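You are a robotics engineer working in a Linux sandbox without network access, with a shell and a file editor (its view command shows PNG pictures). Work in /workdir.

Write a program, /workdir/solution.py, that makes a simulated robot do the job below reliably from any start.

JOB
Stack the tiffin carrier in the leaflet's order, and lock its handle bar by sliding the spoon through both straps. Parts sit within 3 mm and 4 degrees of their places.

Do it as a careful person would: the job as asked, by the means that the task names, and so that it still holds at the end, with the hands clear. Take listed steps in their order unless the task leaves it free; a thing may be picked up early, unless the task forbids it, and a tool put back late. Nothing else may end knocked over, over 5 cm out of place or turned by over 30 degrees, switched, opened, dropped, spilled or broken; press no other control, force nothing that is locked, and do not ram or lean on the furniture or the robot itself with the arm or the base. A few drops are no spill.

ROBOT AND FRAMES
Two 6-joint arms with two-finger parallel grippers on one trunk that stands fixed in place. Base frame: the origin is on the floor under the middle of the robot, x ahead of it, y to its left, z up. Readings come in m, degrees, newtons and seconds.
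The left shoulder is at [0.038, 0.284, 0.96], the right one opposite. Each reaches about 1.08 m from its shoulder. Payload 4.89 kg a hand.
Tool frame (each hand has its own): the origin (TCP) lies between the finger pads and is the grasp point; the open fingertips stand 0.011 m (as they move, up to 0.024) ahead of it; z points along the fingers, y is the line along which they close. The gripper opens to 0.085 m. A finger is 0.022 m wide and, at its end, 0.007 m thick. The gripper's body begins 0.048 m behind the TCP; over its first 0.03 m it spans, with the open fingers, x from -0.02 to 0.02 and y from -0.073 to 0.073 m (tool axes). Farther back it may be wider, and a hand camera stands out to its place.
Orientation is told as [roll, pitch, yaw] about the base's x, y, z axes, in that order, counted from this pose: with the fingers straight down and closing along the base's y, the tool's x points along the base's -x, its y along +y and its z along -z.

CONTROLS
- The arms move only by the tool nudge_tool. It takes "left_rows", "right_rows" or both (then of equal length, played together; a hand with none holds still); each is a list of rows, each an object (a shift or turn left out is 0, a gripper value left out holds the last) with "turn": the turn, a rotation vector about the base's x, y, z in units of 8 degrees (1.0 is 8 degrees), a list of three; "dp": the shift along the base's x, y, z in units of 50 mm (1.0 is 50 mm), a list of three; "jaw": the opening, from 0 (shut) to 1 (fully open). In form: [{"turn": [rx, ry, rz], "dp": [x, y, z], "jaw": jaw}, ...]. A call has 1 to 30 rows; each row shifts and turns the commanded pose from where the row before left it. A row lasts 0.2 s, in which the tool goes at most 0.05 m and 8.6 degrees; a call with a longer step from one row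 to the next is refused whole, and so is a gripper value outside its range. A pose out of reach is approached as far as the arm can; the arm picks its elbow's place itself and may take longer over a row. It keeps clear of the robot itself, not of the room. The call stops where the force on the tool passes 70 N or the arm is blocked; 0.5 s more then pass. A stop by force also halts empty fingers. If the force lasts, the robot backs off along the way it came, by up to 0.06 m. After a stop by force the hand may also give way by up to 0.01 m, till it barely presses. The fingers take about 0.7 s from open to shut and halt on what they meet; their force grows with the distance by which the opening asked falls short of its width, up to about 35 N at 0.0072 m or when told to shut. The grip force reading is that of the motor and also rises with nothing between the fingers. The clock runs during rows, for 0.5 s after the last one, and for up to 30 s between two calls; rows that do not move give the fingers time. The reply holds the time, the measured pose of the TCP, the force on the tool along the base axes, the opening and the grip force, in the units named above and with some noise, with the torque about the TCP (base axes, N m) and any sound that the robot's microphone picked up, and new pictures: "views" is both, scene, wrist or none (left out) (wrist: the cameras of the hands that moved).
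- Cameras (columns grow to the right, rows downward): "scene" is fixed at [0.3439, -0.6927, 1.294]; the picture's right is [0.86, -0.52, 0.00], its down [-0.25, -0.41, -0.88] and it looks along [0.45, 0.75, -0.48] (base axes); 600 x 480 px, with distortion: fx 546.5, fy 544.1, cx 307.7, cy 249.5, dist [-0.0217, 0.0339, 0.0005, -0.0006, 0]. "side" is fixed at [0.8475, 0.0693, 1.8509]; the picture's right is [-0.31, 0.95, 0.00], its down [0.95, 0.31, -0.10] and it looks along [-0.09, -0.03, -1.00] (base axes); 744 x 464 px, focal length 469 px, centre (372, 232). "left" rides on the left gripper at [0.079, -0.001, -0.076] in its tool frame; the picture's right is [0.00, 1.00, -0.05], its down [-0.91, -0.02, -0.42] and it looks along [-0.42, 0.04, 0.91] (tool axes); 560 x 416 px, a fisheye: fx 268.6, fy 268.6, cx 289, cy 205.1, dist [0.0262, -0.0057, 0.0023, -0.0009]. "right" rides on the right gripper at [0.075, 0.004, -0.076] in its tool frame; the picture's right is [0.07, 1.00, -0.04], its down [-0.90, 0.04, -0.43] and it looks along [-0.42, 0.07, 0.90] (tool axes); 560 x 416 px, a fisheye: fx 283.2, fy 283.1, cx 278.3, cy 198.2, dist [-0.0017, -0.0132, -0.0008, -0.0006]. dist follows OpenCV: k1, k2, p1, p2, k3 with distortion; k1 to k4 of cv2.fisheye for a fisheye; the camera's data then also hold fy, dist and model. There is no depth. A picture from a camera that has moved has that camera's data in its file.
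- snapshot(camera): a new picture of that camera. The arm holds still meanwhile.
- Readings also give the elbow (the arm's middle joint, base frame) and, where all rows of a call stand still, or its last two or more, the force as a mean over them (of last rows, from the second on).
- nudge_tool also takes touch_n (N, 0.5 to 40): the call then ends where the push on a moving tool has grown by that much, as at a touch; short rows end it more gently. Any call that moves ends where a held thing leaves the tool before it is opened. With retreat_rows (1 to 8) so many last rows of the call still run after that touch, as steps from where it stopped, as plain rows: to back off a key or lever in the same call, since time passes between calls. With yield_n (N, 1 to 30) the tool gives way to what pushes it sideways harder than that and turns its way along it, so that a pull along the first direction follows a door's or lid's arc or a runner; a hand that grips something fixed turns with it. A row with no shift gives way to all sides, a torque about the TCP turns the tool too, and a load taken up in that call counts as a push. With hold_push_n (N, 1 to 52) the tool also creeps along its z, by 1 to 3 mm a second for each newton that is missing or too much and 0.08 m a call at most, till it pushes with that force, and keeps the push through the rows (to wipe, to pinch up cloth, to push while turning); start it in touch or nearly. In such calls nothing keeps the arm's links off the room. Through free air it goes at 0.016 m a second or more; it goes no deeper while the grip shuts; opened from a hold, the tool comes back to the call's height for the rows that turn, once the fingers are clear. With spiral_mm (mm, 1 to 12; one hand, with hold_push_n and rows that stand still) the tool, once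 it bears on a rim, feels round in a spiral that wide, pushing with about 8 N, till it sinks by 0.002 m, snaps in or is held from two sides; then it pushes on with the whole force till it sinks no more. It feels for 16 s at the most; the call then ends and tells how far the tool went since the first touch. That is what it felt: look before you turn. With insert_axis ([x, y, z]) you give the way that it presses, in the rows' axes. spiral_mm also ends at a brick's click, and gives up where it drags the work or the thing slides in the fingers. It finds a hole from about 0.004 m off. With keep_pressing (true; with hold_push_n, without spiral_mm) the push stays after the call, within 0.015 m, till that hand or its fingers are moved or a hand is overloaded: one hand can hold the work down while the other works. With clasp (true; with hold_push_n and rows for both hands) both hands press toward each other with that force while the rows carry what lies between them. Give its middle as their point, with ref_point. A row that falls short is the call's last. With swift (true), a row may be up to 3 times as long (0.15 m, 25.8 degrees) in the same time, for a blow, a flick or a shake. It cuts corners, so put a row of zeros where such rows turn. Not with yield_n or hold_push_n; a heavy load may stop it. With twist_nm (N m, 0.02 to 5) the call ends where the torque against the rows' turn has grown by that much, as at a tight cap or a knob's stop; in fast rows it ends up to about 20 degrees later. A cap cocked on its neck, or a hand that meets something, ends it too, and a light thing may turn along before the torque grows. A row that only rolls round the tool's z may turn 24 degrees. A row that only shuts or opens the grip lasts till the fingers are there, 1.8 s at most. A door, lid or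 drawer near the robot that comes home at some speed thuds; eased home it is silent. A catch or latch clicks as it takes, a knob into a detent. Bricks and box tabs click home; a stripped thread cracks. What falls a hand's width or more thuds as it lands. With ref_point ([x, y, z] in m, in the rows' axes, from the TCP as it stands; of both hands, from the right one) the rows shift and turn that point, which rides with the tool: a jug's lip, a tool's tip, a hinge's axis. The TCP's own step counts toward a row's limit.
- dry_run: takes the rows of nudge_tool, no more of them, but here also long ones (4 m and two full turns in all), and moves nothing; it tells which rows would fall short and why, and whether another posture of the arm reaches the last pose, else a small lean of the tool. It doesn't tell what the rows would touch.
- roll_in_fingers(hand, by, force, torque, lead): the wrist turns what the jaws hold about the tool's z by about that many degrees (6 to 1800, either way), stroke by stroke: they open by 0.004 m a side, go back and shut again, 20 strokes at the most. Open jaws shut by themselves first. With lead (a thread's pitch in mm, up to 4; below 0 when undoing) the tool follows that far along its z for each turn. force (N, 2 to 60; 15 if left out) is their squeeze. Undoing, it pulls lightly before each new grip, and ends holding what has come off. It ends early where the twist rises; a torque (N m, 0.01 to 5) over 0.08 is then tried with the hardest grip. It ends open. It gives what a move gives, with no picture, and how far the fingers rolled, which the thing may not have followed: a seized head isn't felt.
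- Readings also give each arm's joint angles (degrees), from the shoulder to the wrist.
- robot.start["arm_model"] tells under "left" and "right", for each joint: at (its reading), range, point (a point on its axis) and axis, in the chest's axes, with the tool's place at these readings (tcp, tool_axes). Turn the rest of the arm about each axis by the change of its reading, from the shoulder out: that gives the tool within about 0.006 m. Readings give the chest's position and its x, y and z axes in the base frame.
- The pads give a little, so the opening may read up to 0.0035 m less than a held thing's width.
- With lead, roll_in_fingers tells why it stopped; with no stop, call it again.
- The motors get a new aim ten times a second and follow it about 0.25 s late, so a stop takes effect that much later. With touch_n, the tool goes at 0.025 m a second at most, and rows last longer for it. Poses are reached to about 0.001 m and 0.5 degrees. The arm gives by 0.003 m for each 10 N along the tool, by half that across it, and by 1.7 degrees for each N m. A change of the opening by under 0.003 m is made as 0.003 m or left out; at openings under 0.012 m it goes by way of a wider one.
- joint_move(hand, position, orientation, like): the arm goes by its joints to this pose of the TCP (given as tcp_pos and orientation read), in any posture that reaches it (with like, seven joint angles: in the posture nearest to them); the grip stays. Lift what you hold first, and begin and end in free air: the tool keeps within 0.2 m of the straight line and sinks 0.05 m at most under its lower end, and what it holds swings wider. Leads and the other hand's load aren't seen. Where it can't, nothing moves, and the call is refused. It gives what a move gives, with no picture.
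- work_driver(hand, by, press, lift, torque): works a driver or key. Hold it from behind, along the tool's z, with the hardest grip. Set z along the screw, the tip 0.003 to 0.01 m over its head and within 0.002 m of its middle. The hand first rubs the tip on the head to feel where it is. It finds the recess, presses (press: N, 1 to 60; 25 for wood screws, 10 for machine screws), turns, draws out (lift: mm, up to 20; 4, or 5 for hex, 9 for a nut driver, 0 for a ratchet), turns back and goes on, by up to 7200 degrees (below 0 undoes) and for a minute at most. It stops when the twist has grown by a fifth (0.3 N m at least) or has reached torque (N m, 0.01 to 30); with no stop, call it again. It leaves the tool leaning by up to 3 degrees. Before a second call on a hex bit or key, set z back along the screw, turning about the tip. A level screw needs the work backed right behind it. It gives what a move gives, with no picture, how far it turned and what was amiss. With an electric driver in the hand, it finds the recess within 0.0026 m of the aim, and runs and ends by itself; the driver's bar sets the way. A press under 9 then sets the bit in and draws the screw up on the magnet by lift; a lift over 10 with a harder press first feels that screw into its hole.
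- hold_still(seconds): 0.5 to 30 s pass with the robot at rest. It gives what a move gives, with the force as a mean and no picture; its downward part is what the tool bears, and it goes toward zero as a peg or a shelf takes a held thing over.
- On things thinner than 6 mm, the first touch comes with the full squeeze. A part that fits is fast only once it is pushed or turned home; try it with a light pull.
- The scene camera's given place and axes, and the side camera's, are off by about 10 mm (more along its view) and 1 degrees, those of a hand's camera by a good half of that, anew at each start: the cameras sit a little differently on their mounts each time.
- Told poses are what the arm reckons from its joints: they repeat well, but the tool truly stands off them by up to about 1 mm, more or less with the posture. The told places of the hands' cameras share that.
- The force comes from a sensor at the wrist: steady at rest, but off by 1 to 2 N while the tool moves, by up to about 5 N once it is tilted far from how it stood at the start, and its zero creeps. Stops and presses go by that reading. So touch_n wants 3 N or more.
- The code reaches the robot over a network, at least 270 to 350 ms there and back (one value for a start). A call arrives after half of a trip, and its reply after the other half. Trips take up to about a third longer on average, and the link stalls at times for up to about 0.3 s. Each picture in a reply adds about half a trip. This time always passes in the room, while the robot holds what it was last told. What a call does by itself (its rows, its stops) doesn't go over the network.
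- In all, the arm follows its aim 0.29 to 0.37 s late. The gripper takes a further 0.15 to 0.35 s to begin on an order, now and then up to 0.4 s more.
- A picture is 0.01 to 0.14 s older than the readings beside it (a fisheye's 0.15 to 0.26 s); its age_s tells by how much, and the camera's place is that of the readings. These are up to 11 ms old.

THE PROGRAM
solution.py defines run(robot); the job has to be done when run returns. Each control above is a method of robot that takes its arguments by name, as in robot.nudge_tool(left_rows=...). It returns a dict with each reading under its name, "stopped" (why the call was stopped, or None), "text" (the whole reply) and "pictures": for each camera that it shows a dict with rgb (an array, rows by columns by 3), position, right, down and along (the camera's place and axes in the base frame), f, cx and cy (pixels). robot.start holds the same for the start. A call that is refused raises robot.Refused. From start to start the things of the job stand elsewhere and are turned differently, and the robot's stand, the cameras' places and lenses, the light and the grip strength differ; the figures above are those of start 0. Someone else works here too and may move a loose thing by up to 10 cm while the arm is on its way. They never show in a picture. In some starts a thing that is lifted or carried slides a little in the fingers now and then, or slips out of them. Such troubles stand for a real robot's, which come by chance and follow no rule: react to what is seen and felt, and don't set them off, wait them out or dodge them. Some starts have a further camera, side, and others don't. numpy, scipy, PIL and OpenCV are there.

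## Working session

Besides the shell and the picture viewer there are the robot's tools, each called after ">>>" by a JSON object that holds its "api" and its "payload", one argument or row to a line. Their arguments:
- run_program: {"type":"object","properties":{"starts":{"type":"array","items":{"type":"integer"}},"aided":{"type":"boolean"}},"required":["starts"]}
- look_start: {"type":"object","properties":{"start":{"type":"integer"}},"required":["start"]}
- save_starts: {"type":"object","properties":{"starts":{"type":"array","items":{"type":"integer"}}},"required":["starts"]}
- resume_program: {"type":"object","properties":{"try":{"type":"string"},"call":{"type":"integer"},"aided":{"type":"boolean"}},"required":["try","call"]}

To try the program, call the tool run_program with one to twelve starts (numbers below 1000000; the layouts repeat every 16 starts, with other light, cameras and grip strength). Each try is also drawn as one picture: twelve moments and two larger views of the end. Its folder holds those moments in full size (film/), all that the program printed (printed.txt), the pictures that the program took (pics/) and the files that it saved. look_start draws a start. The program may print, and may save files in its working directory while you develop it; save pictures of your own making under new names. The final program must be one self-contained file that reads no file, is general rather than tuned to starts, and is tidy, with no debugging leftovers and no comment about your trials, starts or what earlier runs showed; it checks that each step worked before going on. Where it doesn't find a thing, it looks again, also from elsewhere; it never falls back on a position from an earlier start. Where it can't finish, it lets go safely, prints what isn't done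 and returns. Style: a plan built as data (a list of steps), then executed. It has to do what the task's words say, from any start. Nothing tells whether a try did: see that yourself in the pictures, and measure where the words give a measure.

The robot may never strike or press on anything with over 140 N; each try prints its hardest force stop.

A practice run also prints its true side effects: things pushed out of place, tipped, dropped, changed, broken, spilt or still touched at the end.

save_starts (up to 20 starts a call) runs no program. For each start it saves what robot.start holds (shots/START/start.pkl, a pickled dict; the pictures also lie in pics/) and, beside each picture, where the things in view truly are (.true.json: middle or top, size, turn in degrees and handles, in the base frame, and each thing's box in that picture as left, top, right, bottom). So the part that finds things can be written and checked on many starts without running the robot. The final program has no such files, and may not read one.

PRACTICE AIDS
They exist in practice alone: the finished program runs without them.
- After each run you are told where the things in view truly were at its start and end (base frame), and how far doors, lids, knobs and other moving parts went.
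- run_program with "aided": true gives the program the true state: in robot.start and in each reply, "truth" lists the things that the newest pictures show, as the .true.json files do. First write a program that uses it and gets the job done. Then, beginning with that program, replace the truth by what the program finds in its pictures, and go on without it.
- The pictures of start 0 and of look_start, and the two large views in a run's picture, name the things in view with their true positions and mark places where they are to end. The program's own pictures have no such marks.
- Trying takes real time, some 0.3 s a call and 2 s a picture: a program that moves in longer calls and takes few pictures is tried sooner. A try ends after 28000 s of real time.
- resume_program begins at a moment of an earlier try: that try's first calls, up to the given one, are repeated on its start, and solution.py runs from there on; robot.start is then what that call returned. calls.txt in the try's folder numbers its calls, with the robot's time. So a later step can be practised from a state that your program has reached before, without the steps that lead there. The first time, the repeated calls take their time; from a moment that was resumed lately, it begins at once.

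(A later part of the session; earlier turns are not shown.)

View /workdir/dev/m1.png

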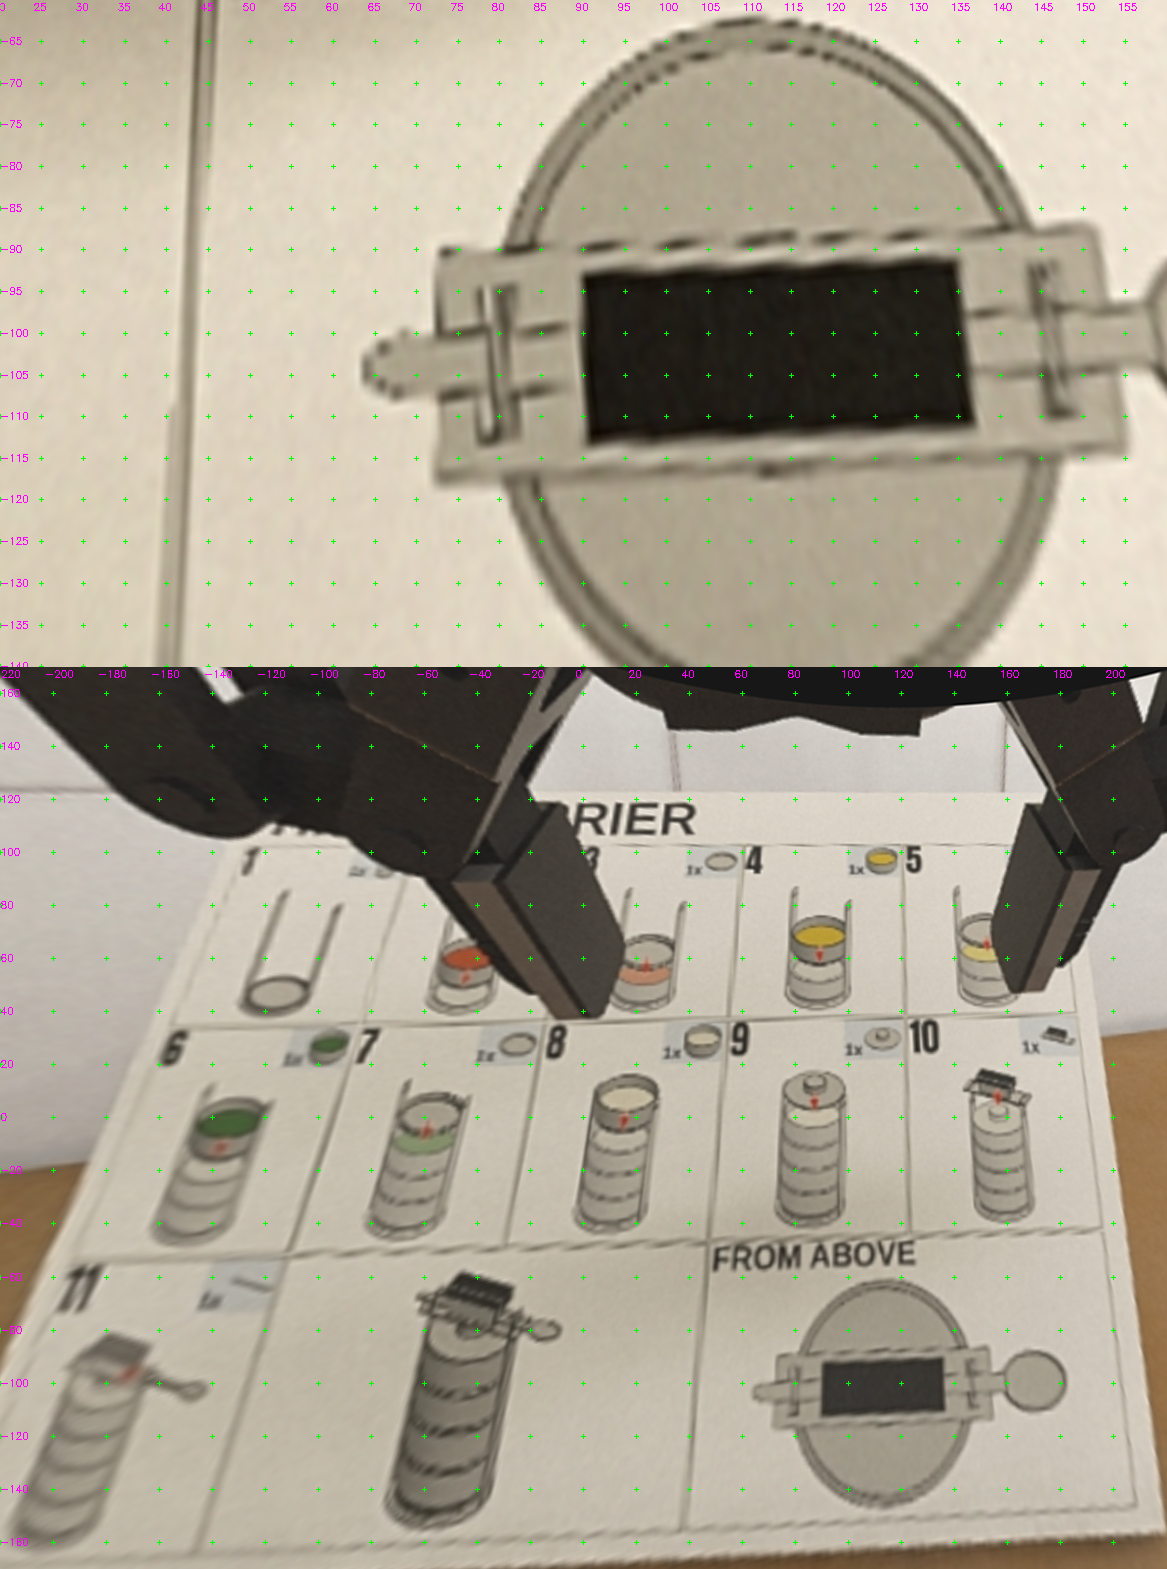

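```bash
cd /workdir && ls && ls src dev runs && cat src/a_geom.py src/b_view.py src/c_fit.py
```

```text
dev
pics
runs
shots
solution.py
src
start0
dev:
cal0.pkl
load.py
m1.png
m2.png
m3.png
mont.py
summ.py
t1.py
t2.py
t3.py
t4.py
xlib.py

runs:
002_start0
003_start0
004_start0
005_start0
006_start0
007_start0

src:
a_geom.py
b_view.py
c_fit.py
import itertools

import cv2
import numpy as np
from scipy import ndimage
from scipy.spatial.transform import Rotation

HANDS = ("left", "right")
UP = np.array([0.0, 0.0, 1.0])
FINGERS_DOWN = np.diag([-1.0, 1.0, -1.0])
FULL_GAP = 0.085


# ---------------------------------------------------------------- geometry

def turn(vector):
    """Rotation matrix of a rotation vector in radians."""
    return cv2.Rodrigues(np.asarray(vector, float).reshape(3, 1))[0]


def turn_vector(matrix):
    return Rotation.from_matrix(matrix).as_rotvec()


def about_z(degrees):
    return turn(UP * np.radians(degrees))


def heading(degrees):
    """Level unit vector."""
    return about_z(degrees)[:, 0]


def bearing(vector):
    return float(np.degrees(np.arctan2(vector[1], vector[0])))


def wrap(degrees, period=360.0):
    return (degrees + period / 2) % period - period / 2


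def length(vector):
    return float(np.linalg.norm(vector))


def flat(vector):
    return np.array([vector[0], vector[1], 0.0])


class Pose:
    """A place and a set of axes. a * b is b, given in a's frame, seen from outside."""

    def __init__(self, p=(0.0, 0.0, 0.0), R=None):
        self.p = np.array(p, float)
        self.R = np.eye(3) if R is None else np.array(R, float)

    def __mul__(self, other):
        return Pose(self.p + self.R @ other.p, self.R @ other.R)

    def __call__(self, points):
        return np.asarray(points, float) @ self.R.T + self.p

    def inverse(self):
        return Pose(-self.R.T @ self.p, self.R.T)

    def shifted(self, vector):
        return Pose(self.p + vector, self.R)

    def at_height(self, z):
        return Pose([self.p[0], self.p[1], z], self.R)

    def nudged(self, change):
        """Shifted by change[:3] and turned on the spot by change[3:]."""
        return Pose(self.p + change[:3], turn(change[3:6]) @ self.R)

    def towards(self, other, share):
        return self.nudged(share * self.change_to(other))

    def change_to(self, other):
        return np.concatenate([other.p - self.p, turn_vector(other.R @ self.R.T)])

    def angle_to(self, other):
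        return float(np.degrees(length(self.change_to(other)[3:])))

    @property
    def yaw(self):
        return bearing(self.R[:, 0])

    @property
    def tilt(self):
        return float(np.degrees(np.arccos(np.clip(self.R[2, 2], -1, 1))))


def tool_axes(yaw, lean=0.0):
    """Fingers down, the camera looking toward yaw; lean swings the fingers that way too."""
    return about_z(yaw) @ turn([0, -np.radians(lean), 0]) @ FINGERS_DOWN


def tip_reach(gap):
    """How far the fingertips stand ahead of the TCP at this opening."""
    link = 0.05715
    return 0.0247 - link + np.sqrt(link ** 2 - (gap / 2 - 0.006) ** 2)


def box_points(xs, ys, zs):
    return np.array(list(itertools.product(xs, ys, zs)), float)


# ---------------------------------------------------------------- pictures

def told_camera(picture):
    axes = np.column_stack([picture["right"], picture["down"], picture["along"]])
    u, _, vt = np.linalg.svd(axes)
    return Pose(picture["position"], u @ vt)


def sample(image, uv):
    """Bilinear values of an image at pixel places of shape (a, b, 2)."""
    return cv2.remap(image, np.asarray(uv, np.float32), None, cv2.INTER_LINEAR,
                     borderMode=cv2.BORDER_CONSTANT)


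def edge_directions(image, blur, contrast):
    """Per pixel (cos 2a, sin 2a) of the colour edge's normal, fading out for weak edges."""
    image = cv2.GaussianBlur(image, (0, 0), 0.7)
    gx = cv2.Scharr(image, cv2.CV_32F, 1, 0) / 32
    gy = cv2.Scharr(image, cv2.CV_32F, 0, 1) / 32
    tensor = np.dstack([(gx * gx - gy * gy).sum(2), 2 * (gx * gy).sum(2), (gx * gx + gy * gy).sum(2)])
    tensor = cv2.GaussianBlur(tensor, (0, 0), blur)
    return tensor[..., :2] / (tensor[..., 2:] + contrast ** 2)


class Camera:
    """A hand's fisheye camera. mount is its pose in the tool frame, improved by calibration."""

    def __init__(self, picture, tool):
        self.told_mount = tool.inverse() * told_camera(picture)
        self.mount = self.told_mount
        self.focal = np.array([picture["f"], picture.get("fy", picture["f"])], float)
        self.centre = np.array([picture["cx"], picture["cy"]], float) - PIXEL_ORIGIN
        self.dist = np.array(picture.get("dist", np.zeros(4)), float)[:4]

    def bend(self, angle):
        k, square = self.dist, angle * angle
        return angle * (1 + square * (k[0] + square * (k[1] + square * (k[2] + square * k[3]))))

    def pixels(self, points):
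        """Pixel places of points in the camera's own frame."""
        radius = np.maximum(np.hypot(points[..., 0], points[..., 1]), 1e-9)
        angle = np.minimum(np.arctan2(radius, points[..., 2]), 1.5)
        return points[..., :2] * (self.bend(angle) / radius)[..., None] * self.focal + self.centre

    def rays(self, pixels):
        plane = (np.asarray(pixels, float) - self.centre) / self.focal
        radius = np.maximum(np.linalg.norm(plane, axis=-1), 1e-9)
        angles = np.linspace(0, 1.4, 300)
        angle = np.interp(radius, self.bend(angles), angles)
        return np.concatenate([plane * (np.sin(angle) / radius)[..., None], np.cos(angle)[..., None]], -1)


class View:
    """One picture of a hand camera, with the tool's pose and the opening at that moment."""

    def __init__(self, picture, camera, gap):
        self.camera, self.gap = camera, gap
        self.tool = told_camera(picture) * camera.told_mount.inverse()
        self.rgb = np.ascontiguousarray(picture["rgb"]).astype(np.float32)
        self.log = np.log(self.rgb + 12)
        self._directions = None
        self._clear = (None, None)

    @property
    def eye(self):
        return self.tool * self.camera.mount

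    def project(self, points, mount=None):
        eye = self.tool * (mount or self.camera.mount)
        return self.camera.pixels((points - eye.p) @ eye.R)

    def rays(self, pixels):
        return self.camera.rays(pixels) @ self.eye.R.T

    @property
    def directions(self):
        if self._directions is None:
            self._directions = edge_directions(self.log, 1.0, 0.04)
        return self._directions

    @property
    def clear(self):
        """1 where the picture shows neither this hand's gripper nor the lens's dark corners."""
        camera = self.camera
        if self._clear[0] is not camera.mount:
            mask = np.zeros(self.rgb.shape[:2], np.uint8)
            middle = (mask.shape[1] // 2, mask.shape[0] // 2)
            cv2.circle(mask, middle, mask.shape[1] // 2, 1, -1)
            dark = (cv2.blur(self.rgb.max(2), (5, 5)) < 9).astype(np.uint8)
            cv2.circle(dark, middle, int(0.43 * mask.shape[1]), 0, -1)
            mask[cv2.dilate(dark, np.ones((13, 13), np.uint8)) > 0] = 0
            margin = 24 if camera.mount is camera.told_mount else 6
            for block in gripper_blocks(self.gap):
                hull = cv2.convexHull(np.round(camera.pixels(camera.mount.inverse()(block))).astype(np.int32))
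                cv2.fillConvexPoly(mask, hull, 0)
                cv2.polylines(mask, [hull], True, 0, margin)
            mask[:3], mask[-3:], mask[:, :3], mask[:, -3:] = 0, 0, 0, 0
            self._clear = (camera.mount, mask.astype(np.float32))
        return self._clear[1]

    def shows(self, pixels):
        return sample(self.clear, pixels.reshape(-1, 1, 2)).reshape(pixels.shape[:-1]) > 0.99


def gripper_blocks(gap):
    """Convex pieces of the gripper in the tool frame."""
    half, tip = gap / 2, tip_reach(gap)
    blocks = [box_points((-0.02, 0.02), (-0.04, 0, 0.04), (-0.075, -0.048))]
    pad = [(half, tip), (half + 0.008, tip), (half + 0.013, tip - 0.03), (half, tip - 0.038)]
    links = [(half, tip - 0.036), (half + 0.034, tip - 0.036), (0.07, -0.06), (0.06, -0.075), (0.005, -0.065)]
    for side in (-1, 1):
        for outline, width in ((pad, 0.011), (links, 0.019)):
            blocks.append(np.array([(x, side * y, z) for x in (-width, width) for y, z in outline]))
    return blocks


# ---------------------------------------------------------------- fitting edges

class Outline:
    """Points on a part's edges, each with the edge's direction and the side where the metal ends."""

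    def __init__(self, points, along, outward=None):
        self.points = np.asarray(points, float)
        self.along = np.broadcast_to(along, self.points.shape).astype(float)
        self.outward = np.broadcast_to(0.0 if outward is None else outward, self.points.shape).astype(float)

    def __add__(self, other):
        return Outline(np.vstack([self.points, other.points]), np.vstack([self.along, other.along]),
                       np.vstack([self.outward, other.outward]))

    def __getitem__(self, keep):
        return Outline(self.points[keep], self.along[keep], self.outward[keep])

    def placed(self, pose, scale=1.0):
        return Outline(pose(self.points * scale), self.along @ pose.R.T, self.outward @ pose.R.T)


def circle(radius, z, count=72, sided=True):
    angle = np.arange(count) * 2 * np.pi / count
    out = np.column_stack([np.cos(angle), np.sin(angle), np.zeros(count)])
    return Outline(out * radius + UP * z, np.cross(UP, out), out if sided else None)


def line(a, b, count, outward=None):
    a, b = np.array(a, float), np.array(b, float)
    share = (np.arange(count)[:, None] + 0.5) / count
    return Outline(a + share * (b - a), (b - a) / length(b - a), outward)


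def joined(outlines):
    return sum(outlines[1:], outlines[0])


class EdgeSearch:
    """The colour steps that a view shows across an outline, within reach pixels of it."""

    STEP, KEPT = 0.5, 4

    def __init__(self, view, outline, reach, mount=None, hidden=None):
        pixels = view.project(outline.points, mount)
        along = view.project(outline.points + 1e-4 * outline.along, mount) - pixels
        along /= np.linalg.norm(along, axis=1, keepdims=True) + 1e-12
        normal = along[:, ::-1] * [1, -1]
        side = ((view.project(outline.points + 1e-4 * outline.outward, mount) - pixels) * normal).sum(1)
        normal[side < 0] *= -1
        offsets = np.arange(-reach - 2.5, reach + 2.6, self.STEP)
        across = pixels[:, None] + offsets[None, :, None] * normal[:, None]
        profile = sum(sample(view.rgb, across + k * along[:, None]) for k in (-1.2, 0, 1.2)) / 3
        slope = ndimage.gaussian_filter1d(profile, 1.2, axis=1, order=1) / self.STEP
        size = np.sqrt((slope ** 2 * [0.6, 0.8, 1.6]).sum(2))
        relative = slope / (profile + 12)
        strength = np.linalg.norm(relative, axis=2)
        metal_ends = 0.6 * relative[..., 0] - relative[..., 2]
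        peak = (size >= np.roll(size, 1, 1)) & (size > np.roll(size, -1, 1)) & (np.abs(offsets) <= reach)
        peak &= (side == 0)[:, None] | (metal_ends > 0)
        peak &= view.shows(across)
        worth = np.where(peak, strength ** 2 / (strength ** 2 + 0.06 ** 2), 0)
        best = np.argsort(-worth, axis=1)[:, :self.KEPT].clip(1, len(offsets) - 2)
        rows = np.arange(len(pixels))[:, None]
        before, at, after = size[rows, best - 1], size[rows, best], size[rows, best + 1]
        vertex = np.clip((before - after) / np.minimum(2 * (before + after - 2 * at), -1e-9), -1, 1)
        self.seen = view.shows(pixels) & (True if hidden is None else ~hidden)
        self.pixels, self.normal = pixels, normal
        self.offsets = offsets[best] + vertex * self.STEP
        self.worth = worth[rows, best] * self.seen[:, None]

    def across(self, pixels):
        return ((pixels - self.pixels) * self.normal).sum(1)

    def match(self, across, width):
        """For each point, the way to the likeliest step and how far that step is to be trusted."""
        miss = self.offsets - across[:, None]
        weight = self.worth * np.exp(-0.5 * (miss / width) ** 2)
        rows, best = np.arange(len(miss)), weight.argmax(1)
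        return miss[rows, best], weight[rows, best]


class Fit:
    """Fits parameters, starting from zero with the given spreads, so that outlines lie on edges.

    scene(x) lists (view, outline in the base frame, camera mount or None, swell in pixels).
    """

    def __init__(self, scene, spread, reach=5.0, hide=None, start=None):
        spread = np.asarray(spread, float)
        free = np.flatnonzero(spread > 0)
        x = np.zeros(len(spread)) if start is None else np.array(start, float)

        def across(x):
            return [search.across(view.project(outline.points, mount)) + swell
                    for search, (view, outline, mount, swell) in zip(searches, scene(x))]

        for span, widths in ((reach, np.geomspace(reach * 0.7, 1.2, 6)), (3.0, (1.2, 0.9, 0.7, 0.7))):
            searches = [EdgeSearch(view, outline, span, mount, hide and hide(view, outline.points))
                        for view, outline, mount, _ in scene(x)]
            here = np.concatenate(across(x))
            steps = np.diag(spread * 1e-3)[free]
            slopes = np.array([np.concatenate(across(x + step)) - here for step in steps]).reshape(len(free), len(here))
            slopes = slopes.T * 1e3
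            for width in widths:
                matches = [search.match(a, width) for search, a in zip(searches, across(x))]
                miss, weight = (np.concatenate(column) for column in zip(*matches))
                weighted = slopes.T * weight / max(width, 1.0) ** 2
                normal = weighted @ slopes + np.eye(len(free))
                x[free] += spread[free] * np.linalg.solve(normal, weighted @ miss - x[free] / spread[free])
        matches = [search.match(a, 1.0) for search, a in zip(searches, across(x))]
        self.x = x
        self.error = np.zeros(len(x))
        self.error[free] = spread[free] * np.sqrt(np.diag(np.linalg.inv(normal)))
        self.seen = np.array([search.seen.sum() for search in searches])
        self.found = np.array([weight.sum() for _, weight in matches])
        self.support = float(self.found.sum() / max(self.seen.sum(), 20))
        self.matches, self.searches = matches, searches
```

```bash
cd /workdir && cat dev/xlib.py dev/load.py dev/t2.py dev/t3.py dev/mont.py && sed -n '/^def run/,$p' runs/007_start0/solution.py
```

```text
import numpy as np, cv2, pickle, time, os
from scipy.spatial.transform import Rotation as Rot
R0=np.diag([-1.,1.,-1.])
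def rpy(r=0,p=0,y=0): return Rot.from_euler('xyz',[r,p,y],degrees=True).as_matrix()@R0
class X:
    def __init__(s,robot):
        s.r=robot; s.last=robot.start; s.log=[]; s.cmd={h:s.pose(h) for h in ('left','right')}
    def pose(s,h): return np.array(s.last[h+'_tcp_pos']), rpy(*s.last[h+'_orientation'])
    def rows(s,h,p,R=None,jaw=None,step=0.045,ang=8.0):
        p0,Ra=s.cmd[h]
        d=np.array(p)-p0
        w=np.zeros(3) if R is None else Rot.from_matrix(R@Ra.T).as_rotvec(degrees=True)
        n=int(max(1,np.ceil(np.linalg.norm(d)/step),np.ceil(np.linalg.norm(w)/ang)))
        row={'dp':list(map(float,d/n/0.05)),'turn':list(map(float,w/n/8))}
        if jaw is not None: row['jaw']=float(jaw)
        return [dict(row) for _ in range(n)]
    def go(s,h,p,R=None,jaw=None,step=0.045,ang=8.0,**kw):
        rows=s.rows(h,p,R,jaw,step,ang)
        for i in range(0,len(rows),30):
            s.last=s.r.nudge_tool(**{h+'_rows':rows[i:i+30]},**kw)
            if s.last['stopped']: break
        pm,Rm=s.pose(h); p=np.array(p,float); p0,Ra=s.cmd[h]; R=Ra if R is None else R
        if s.last['stopped'] and 'commanded pose now lies' in s.last['stopped']:
            d=(p-p0)/np.linalg.norm(p-p0); s.cmd[h]=(p0+d*((pm-p0)@d),R)
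        elif np.linalg.norm(pm-p)>0.003: s.cmd[h]=(pm,Rm); print('SHORT',s.last['text'][-300:])
        else: s.cmd[h]=(p,R)
        s.say(h,'go %s'%np.round(p,4))
        return s.last
    def say(s,h,t):
        l=s.last
        print(t,'->t',l['time'],l[h+'_tcp_pos'],l[h+'_orientation'],'F',l[h+'_wrist_force'],'T',l[h+'_wrist_torque'],'gap',l[h+'_finger_gap'],l[h+'_gripper_force'],(l['stopped'] or '')[:90],[q for q in l['text'].split('\n') if 'sound' in q or 'heard' in q])
    def jaw(s,h,j):
        s.last=s.r.nudge_tool(**{h+'_rows':[{'jaw':float(j)}]}); s.say(h,'jaw %.2f'%j); return s.last
    def snap(s,h,tag=''):
        r=s.r.snapshot(camera=h); s.log.append((tag,h,r)); return r
    def save(s,name='log.pkl'): pickle.dump(s.log,open(name,'wb'))
    def look(s,h,target,dist,az,el,tag=''):
        "camera at dist from target, looking toward azimuth az, el degrees below the horizon"
        R=rpy(0,-(90-el-25-8),az)
        a=np.array([np.cos(np.radians(az))*np.cos(np.radians(el)),np.sin(np.radians(az))*np.cos(np.radians(el)),-np.sin(np.radians(el))])
        c=np.array(target)-a*dist
        p=c-R@np.array([0.078,0,-0.076])
        s.go(h,p,R); return s.snap(h,tag)
def things(r):
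    T={}
    for t in r['truth']: T.setdefault(t['name'],[]).append(t)
    return T
import pickle,glob,sys
sys.path.insert(0,'/workdir/dev')
from mont import mont
PIXEL_ORIGIN=0.0
for f in sorted(glob.glob('/workdir/src/*.py')): exec(compile(open(f).read(),f,'exec'))
def start_cams(s):
    d=pickle.load(open(f'/workdir/shots/{s}/start.pkl','rb'))
    return {h:Camera(d['pictures'][h],Pose(d[h+'_tcp_pos'],Rotation.from_euler('xyz',d[h+'_orientation'],degrees=True).as_matrix()@FINGERS_DOWN)) for h in HANDS}
def draw(view,curves,box=None,zoom=3,pad=12,flip=True):
    uvs=[view.project(np.asarray(c)) if np.asarray(c).shape[-1]==3 else np.asarray(c) for c in curves]
    if box is None:
        a=np.vstack(uvs); box=[max(0,int(a[:,0].min())-pad),max(0,int(a[:,1].min())-pad),min(560,int(a[:,0].max())+pad),min(416,int(a[:,1].max())+pad)]
    im=view.rgb[box[1]:box[3],box[0]:box[2],::-1].astype(np.uint8)
    if zoom>20: zoom=zoom/max(im.shape[:2])
    im=cv2.resize(im,None,fx=zoom,fy=zoom,interpolation=cv2.INTER_CUBIC)
    cols=[(0,255,0),(255,0,255),(255,255,0),(0,0,255),(0,255,255),(255,0,0)]
    for k,uv in enumerate(uvs):
        for q in uv: cv2.circle(im,(int(round(((q[0]-box[0]+.5)*zoom-.5)*8)),int(round(((q[1]-box[1]+.5)*zoom-.5)*8))),7,cols[k%6],-1,cv2.LINE_AA,3)
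    return np.ascontiguousarray(im[::-1,::-1]) if flip else im
from load import *
np.set_printoptions(precision=3,suppress=True,linewidth=150)
cams=start_cams(0)
Z=0.7445
L=pickle.load(open('/workdir/runs/002_start0/log.pkl','rb'))
L7=pickle.load(open('/workdir/runs/007_start0/log.pkl','rb'))
import json
T=[t for t in json.load(open('/workdir/shots/0/pics/000_side.true.json'))['things'] if t['name'].split()[-1] in('tier','plate','lid','frame')]
kinds=['tier','plate','lid','frame']; RZ=np.array([[0.0455,0.0438],[0.0465,0.0105],[0.0465,0.009],[0.051,0.0025]])
views=[(h,View(r['pictures'][h],cams[h],0.085)) for t,h,r in L]
for i in (18,33,55,24,39): views.append(('right',View(L7[i][2]['pictures']['right'],cams['right'],{18:.026,33:.026,55:.05}.get(i,.085))))
pairs=[]
for vi,(h,v) in enumerate(views):
    for k,t in enumerate(T):
        c=np.array(t['centre']); kd=kinds.index(t['name'].split()[-1])
        if vi>=len(L):
            tt=L7[(18,33,55,24,39)[vi-len(L)]][2]['truth']
            if not any(np.linalg.norm(np.array(q['centre'])-c)<0.002 for q in tt): continue
        o=circle(*RZ[kd]).placed(Pose([c[0],c[1],Z]))
        d=v.eye.p-c
        if v.shows(v.project(o.points)).mean()>0.6 and length(d)<0.42 and d[2]/length(d)>0.35: pairs.append((h,v,k,kd))
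print(len(pairs),sum(p[0]=='left' for p in pairs))
def scene(x):
    m={h:cams[h].told_mount.nudged(x[6*i:6*i+6]) for i,h in enumerate(HANDS)}
    out=[]
    for h,v,k,kd in pairs:
        c=T[k]['centre']; r,z=RZ[kd]+x[12+2*kd:14+2*kd]
        out.append((v,circle(r,z).placed(Pose([c[0]+x[24+2*k],c[1]+x[25+2*k],Z])),m[h],x[20+HANDS.index(h)*2+(kd==0)]))
    return out
sp=[.005]*3+[.01]*3; sp=sp*2+[.001,.002]*4+[.5]*4+[.0004]*2*len(T)
f=Fit(scene,sp,reach=16); f=Fit(scene,sp,reach=5,start=f.x)
for i,h in enumerate(HANDS): print(h,f.x[6*i:6*i+3]*1000,np.degrees(f.x[6*i+3:6*i+6]),f.error[6*i:6*i+3]*1000)
print((RZ+f.x[12:20].reshape(4,2))*1000,f.x[20:24],f.x[24:]*1000,f.support)
print(f.found/f.seen)
print([round(float(np.sqrt((w*m*m).sum()/w.sum())),2) for m,w in f.matches])
pickle.dump({h:f.x[6*i:6*i+6] for i,h in enumerate(HANDS)},open('/workdir/dev/cal0.pkl','wb'))
from load import *
np.set_printoptions(precision=2,suppress=True,linewidth=150)
cams=start_cams(0); cal=pickle.load(open('/workdir/dev/cal0.pkl','rb'))
for h in HANDS: cams[h].mount=cams[h].told_mount.nudged(cal[h])
Z=0.7445
def V(run,i,g=0.085):
    t,h,r=LOG[run][i]; return View(r['pictures'][h],cams[h],g)
LOG={k:pickle.load(open(f'/workdir/runs/00{k}_start0/log.pkl','rb')) for k in (2,3,5,7)}
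def poly(ps,d=0.001,close=True):
    ps=np.array(ps,float); n=len(ps)
    return joined([line(ps[i],ps[(i+1)%n],max(2,int(length(ps[i]-ps[(i+1)%n])/d))) for i in range(n if close else n-1)])
def ortho(v,pose,xs,ys,res=0.0001,grid=0.005):
    X,Y=np.meshgrid(np.arange(*xs,res),np.arange(ys[1],ys[0],-res))
    im=cv2.remap(v.rgb,v.project(pose(np.dstack([X,Y,0*X]))).astype(np.float32),None,cv2.INTER_CUBIC)
    im=np.clip((im-im.min())*255/(im.max()-im.min()),0,255).astype(np.uint8)[:,:,::-1].copy()
    for gx in np.arange(np.ceil(xs[0]/grid),xs[1]/grid)*grid:
        cv2.putText(im,'%d'%round(gx*1000),(int((gx-xs[0])/res)-8,10),0,0.33,(255,0,255))
        for gy in np.arange(np.ceil(ys[0]/grid),ys[1]/grid)*grid:
            cv2.drawMarker(im,(int((gx-xs[0])/res),int((ys[1]-gy)/res)),(0,255,0),cv2.MARKER_CROSS,4)
            cv2.putText(im,'%d'%round(gy*1000),(0,int((ys[1]-gy)/res)+3),0,0.33,(255,0,255))
    return im
if __name__=='__main__':
    print([(i,l[0]) for i,l in enumerate(LOG[2])])
    F=Pose([0.7467,0.0743,Z],about_z(179.3))
    YZ=np.array([[0,0,1],[1,0,0],[0,1,0]])
    XZ=np.array([[1,0,0],[0,0,-1],[0,1,0]])
    ims=[ortho(V(2,4),F*Pose([0.050,0,0],YZ),(-.02,.02),(.165,.205))]
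    F7=Pose([0.7600,0.0115,Z],about_z(89))
    ims.append(ortho(V(7,2),F7*Pose([0.050,0,0],YZ),(-.02,.02),(.165,.205)))
    ims.append(ortho(V(7,64),F7*Pose([0.050,0,0],YZ),(-.02,.02),(.165,.205)))
    a=np.hstack(ims)
    b=ortho(V(7,65),F7*Pose([0,0.009,0],XZ),(-.075,.075),(.15,.215),res=0.000125)
    B=Pose([0.725,0.3545,Z],about_z(93))
    c=ortho(V(2,8),B*Pose([0,0,0.0025]),(-.075,.075),(-.02,.02),res=0.000125)
    S=Pose([0.857,-0.336,0.769],about_z(-153))
    d=ortho(V(2,13),S,(-.1,.1),(-.02,.02),res=0.2/1200)
    cv2.imwrite('/workdir/dev/m1.png',np.vstack([q[:,:1200] for q in (a,b,c,d)]))
import sys,cv2,numpy as np
def mont(files,cols,out,scale=1.0):
    ims=[cv2.imread(f) if isinstance(f,str) else f for f in files]
    ims=[cv2.resize(i,None,fx=scale,fy=scale,interpolation=cv2.INTER_AREA if scale<1 else cv2.INTER_CUBIC) for i in ims]
    h=max(i.shape[0] for i in ims);w=max(i.shape[1] for i in ims)
    rows=(len(ims)+cols-1)//cols
    M=np.zeros((rows*h,cols*w,3),np.uint8)
    for k,i in enumerate(ims):
        if i.ndim==2: i=cv2.cvtColor(i,cv2.COLOR_GRAY2BGR)
        M[k//cols*h:k//cols*h+i.shape[0],k%cols*w:k%cols*w+i.shape[1]]=i
    cv2.imwrite(out,M)
if __name__=='__main__':
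    mont(sys.argv[4:],int(sys.argv[2]),sys.argv[1],float(sys.argv[3]))
def run(robot):
    x=X(robot); Z=0.7443
    home={'left':[0.55,0.3,1.02],'right':[0.55,-0.3,1.02]}
    def tr(h,tag,name,near):
        T=things(x.snap(h,tag)).get(name,[])
        if not T: return None
        t=min(T,key=lambda t:np.linalg.norm(np.array(t['centre'])-near)); print(tag,t); return t
    h='left'
    x.go('right',home['right'],rpy())
    R=rpy(0,0,-91)
    x.go(h,[0.700,0.075,0.99],R,jaw=0.3)
    x.go(h,[0.700,0.075,0.935],R,step=0.01); x.jaw(h,0)
    x.go(h,[0.700,0.075,0.945],R,step=0.01)
    R=rpy(0,0,-1)
    x.go(h,[0.76,-0.038,0.945],R,step=0.02); x.go(h,[0.76,-0.038,0.93],R,step=0.002,touch_n=4)
    x.jaw(h,0.3); x.go(h,[0.76,-0.038,1.0],R)
    x.go(h,[0.76,0.01,1.0],R,jaw=1); f=tr(h,'frame','tiffin carrier frame',[0,0,0]); F=np.array(f['centre'][:2])
    x.go(h,[0.6,0.01,1.0],rpy())
    x.look(h,[F[0],F[1],0.76],0.19,0,35,'base')
    x.go(h,[0.6,0.01,1.0],rpy())
    x.go(h,[0.76,0.2,1.0],rpy(0,0,-90))
    x.look(h,[F[0],F[1]+0.048,0.925],0.13,-90,5,'strap')
    x.go(h,home[h],rpy())
    top=Z+0.003
    for h,name,c,H,dep,sink in [('left','tomato rice tier',(0.641,0.178),0.044,0.013,0),('left','divider plate',(0.877,0.23),0.0105,0.0075,0.009),('right','lemon rice tier',(0.741,-0.207),0.044,0.013,0.008),('left','divider plate',(0.844,0.38),0.0105,0.0075,0.009),('right','green beans tier',(0.673,-0.095),0.044,0.013,0.008),('left','divider plate',(0.887,0.057),0.0105,0.0075,0.009),('left','curd rice tier',(0.628,0.368),0.044,0.013,0.008)]:
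        if H<0.02:
            R=rpy(0,0,-45); c=np.array(c)
            x.go(h,[0.75,0.25,1.0],R,jaw=0.7)
            x.go(h,[*(c-[0.06,-0.06]),0.98],R); x.go(h,[*c,0.82],R); tr(h,'pre',name,[*c,Z])
            x.go(h,[*c,0.775],R,step=0.02); x.go(h,[*c,0.765],R,step=0.001,touch_n=3)
            z=x.pose(h)[0][2]; x.go(h,[*c,z-0.001],R,jaw=0.8); x.jaw(h,0.8); tr(h,'grip',name,[*c,Z])
            x.go(h,[*c,0.83],R,step=0.01); x.go(h,[0.8,0.2,0.83],R,step=0.03); x.go(h,[0.7,0.2,0.95],R,step=0.03)
            x.go(h,[F[0]-0.1,F[1]+0.05,0.98],R,step=0.03)
            x.go(h,[*F,0.98],R,step=0.03); t=tr(h,'over',name,[*F,1]); off=x.pose(h)[0][:2]-t['centre'][:2]
            x.go(h,[*(F+off),0.97],R); x.go(h,[*(F+off),0.94],R,step=0.002,touch_n=3); tr(h,'in',name,[*F,1])
            x.go(h,[*(F+off),top+0.03],R,step=0.01); tr(h,'low',name,[*F,top])
            x.go(h,[*(F+off),top+0.005],R,step=0.001,touch_n=3); tr(h,'down',name,[*F,top])
            z=x.pose(h)[0][2]; x.go(h,[*(F+off),z+0.002],R,jaw=0.7); x.jaw(h,0.7)
            x.go(h,[*(F+off),z+0.05],R,step=0.01); t=tr(h,'placed',name,[*F,top]); top=t['foot_top_z'][1]
            x.go(h,[*(F+off),1.0],R,step=0.02); f=tr(h,'frame','tiffin carrier frame',[0,0,0]); F=np.array(f['centre'][:2])
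            x.go(h,home[h],rpy(),jaw=1)
            continue
        sg=1 if h=='left' else -1
        Rp=rpy(0,0,-90*sg); r=0.0438 if H>0.02 else 0.043
        az=180 if c[0]!=0.887 else 120
        R=rpy(0,0,-90*sg+az-180); u=np.array([np.cos(np.radians(az)),np.sin(np.radians(az))]); g=np.array(c)+r*u
        x.go(h,[*g,1.0],R,jaw=0.3)
        x.go(h,[*g,Z+H+0.05],R); tr(h,'pre',name,[*c,Z])
        zg=Z+H-dep+0.0243
        x.go(h,[*g,zg],R,step=0.01); x.jaw(h,0)
        zc=max(top,Z+0.05)+0.012+zg-Z
        if az!=180:
            x.go(h,[*g,zc],R,step=0.02); x.go(h,[0.8,0.25,zc],Rp,step=0.03)
        else: x.go(h,[*g,zc],R,step=0.02)
        x.go(h,[F[0]-0.16,F[1]+sg*0.15,zc],Rp,step=0.03)
        x.go(h,[F[0]-0.16,F[1]-sg*0.06,zc],Rp,step=0.03); tr(h,'lookpose',name,[F[0]-0.1,F[1],zc])
        x.go(h,[F[0]-0.16,F[1],zc],Rp,step=0.03)
        x.go(h,[F[0]-0.10,F[1],zc],Rp,step=0.03); t=tr(h,'preins',name,[F[0]-0.05,F[1],zc])
        off=x.pose(h)[0][:2]-t['centre'][:2]
        x.go(h,[*(F+off),zc],Rp,step=0.005,touch_n=4); tr(h,'over',name,[*F,zc])
        x.go(h,[*(F+off),top-sink+zg-Z-0.004],Rp,step=0.002,touch_n=4); tr(h,'down',name,[*F,zc])
        x.jaw(h,0.25)
        x.go(h,[*(F+off),x.pose(h)[0][2]+0.03],Rp,step=0.01); t=tr(h,'placed',name,[*F,zc]); top=t['foot_top_z'][1]
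        x.go(h,[F[0]-0.14,F[1],x.pose(h)[0][2]+0.03],Rp)
        x.go(h,[F[0]-0.14,F[1],1.0],Rp,jaw=1)
        x.go(h,[F[0],F[1],0.98],rpy()); f=tr(h,'frame','tiffin carrier frame',[0,0,0]); F=np.array(f['centre'][:2])
        x.go(h,home[h],rpy())
    h='right'; c=(0.913,-0.072); R=rpy(0,0,90); R=Rot.from_euler('y',-0,degrees=True).as_matrix()@R
    x.go(h,[0.85,-0.15,0.95],R,jaw=0.6); x.go(h,[*c,0.82],R); tr(h,'pre','tiffin carrier lid',[*c,Z])
    zg=Z+0.024-0.010+0.024
    x.go(h,[*c,zg],R,step=0.01); x.jaw(h,0); x.go(h,[*c,0.81],R,step=0.02); x.go(h,[0.82,-0.15,1.0],R,step=0.03)
    x.go(h,[*F,1.0],R,step=0.03); t=tr(h,'over','tiffin carrier lid',[*F,1]); off=x.pose(h)[0][:2]-t['centre'][:2]
    x.go(h,[*(F+off),0.99],R); x.go(h,[*(F+off),top+zg-Z-0.012],R,step=0.002,touch_n=4); tr(h,'down','tiffin carrier lid',[*F,1])
    x.jaw(h,0.6); x.go(h,[*F,1.0],R); tr(h,'placed','tiffin carrier lid',[*F,1]); x.go(h,home[h],rpy(),jaw=1)
    h='left'; c=(0.726,0.354); R=rpy(0,0,-87)
    x.go(h,[*c,0.84],R,jaw=0.55); tr(h,'pre','handle bar',[*c,Z])
    zg=Z+0.0345-0.012+0.0243
    x.go(h,[*c,zg],R,step=0.01); x.jaw(h,0); x.go(h,[*c,1.0],R,step=0.03)
    R=rpy(0,0,(f['yaw']%180)-180)
    x.go(h,[*F,1.0],R,step=0.03); t=tr(h,'over','handle bar',[*F,1]); off=x.pose(h)[0][:2]-t['centre'][:2]
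    x.go(h,[*(F+off),0.992],R); x.snap(h,'barover'); x.go(h,[*(F+off),0.95],R,step=0.001,touch_n=4); tr(h,'down','handle bar',[*F,1])
    x.jaw(h,0.6); x.go(h,[*F,1.02],R); tr(h,'placed','handle bar',[*F,1]); x.go(h,[F[0],F[1]+0.15,1.02],R,jaw=1)
    x.look(h,[F[0],F[1]+0.048,0.93],0.13,-90,5,'strap')
    x.go(h,[0.6,0.15,1.02],rpy())
    x.look(h,[F[0],F[1],0.92],0.17,0,5,'side')
    x.go(h,home[h],rpy())
    print(x.snap('scene')['truth'])
    x.save()
```

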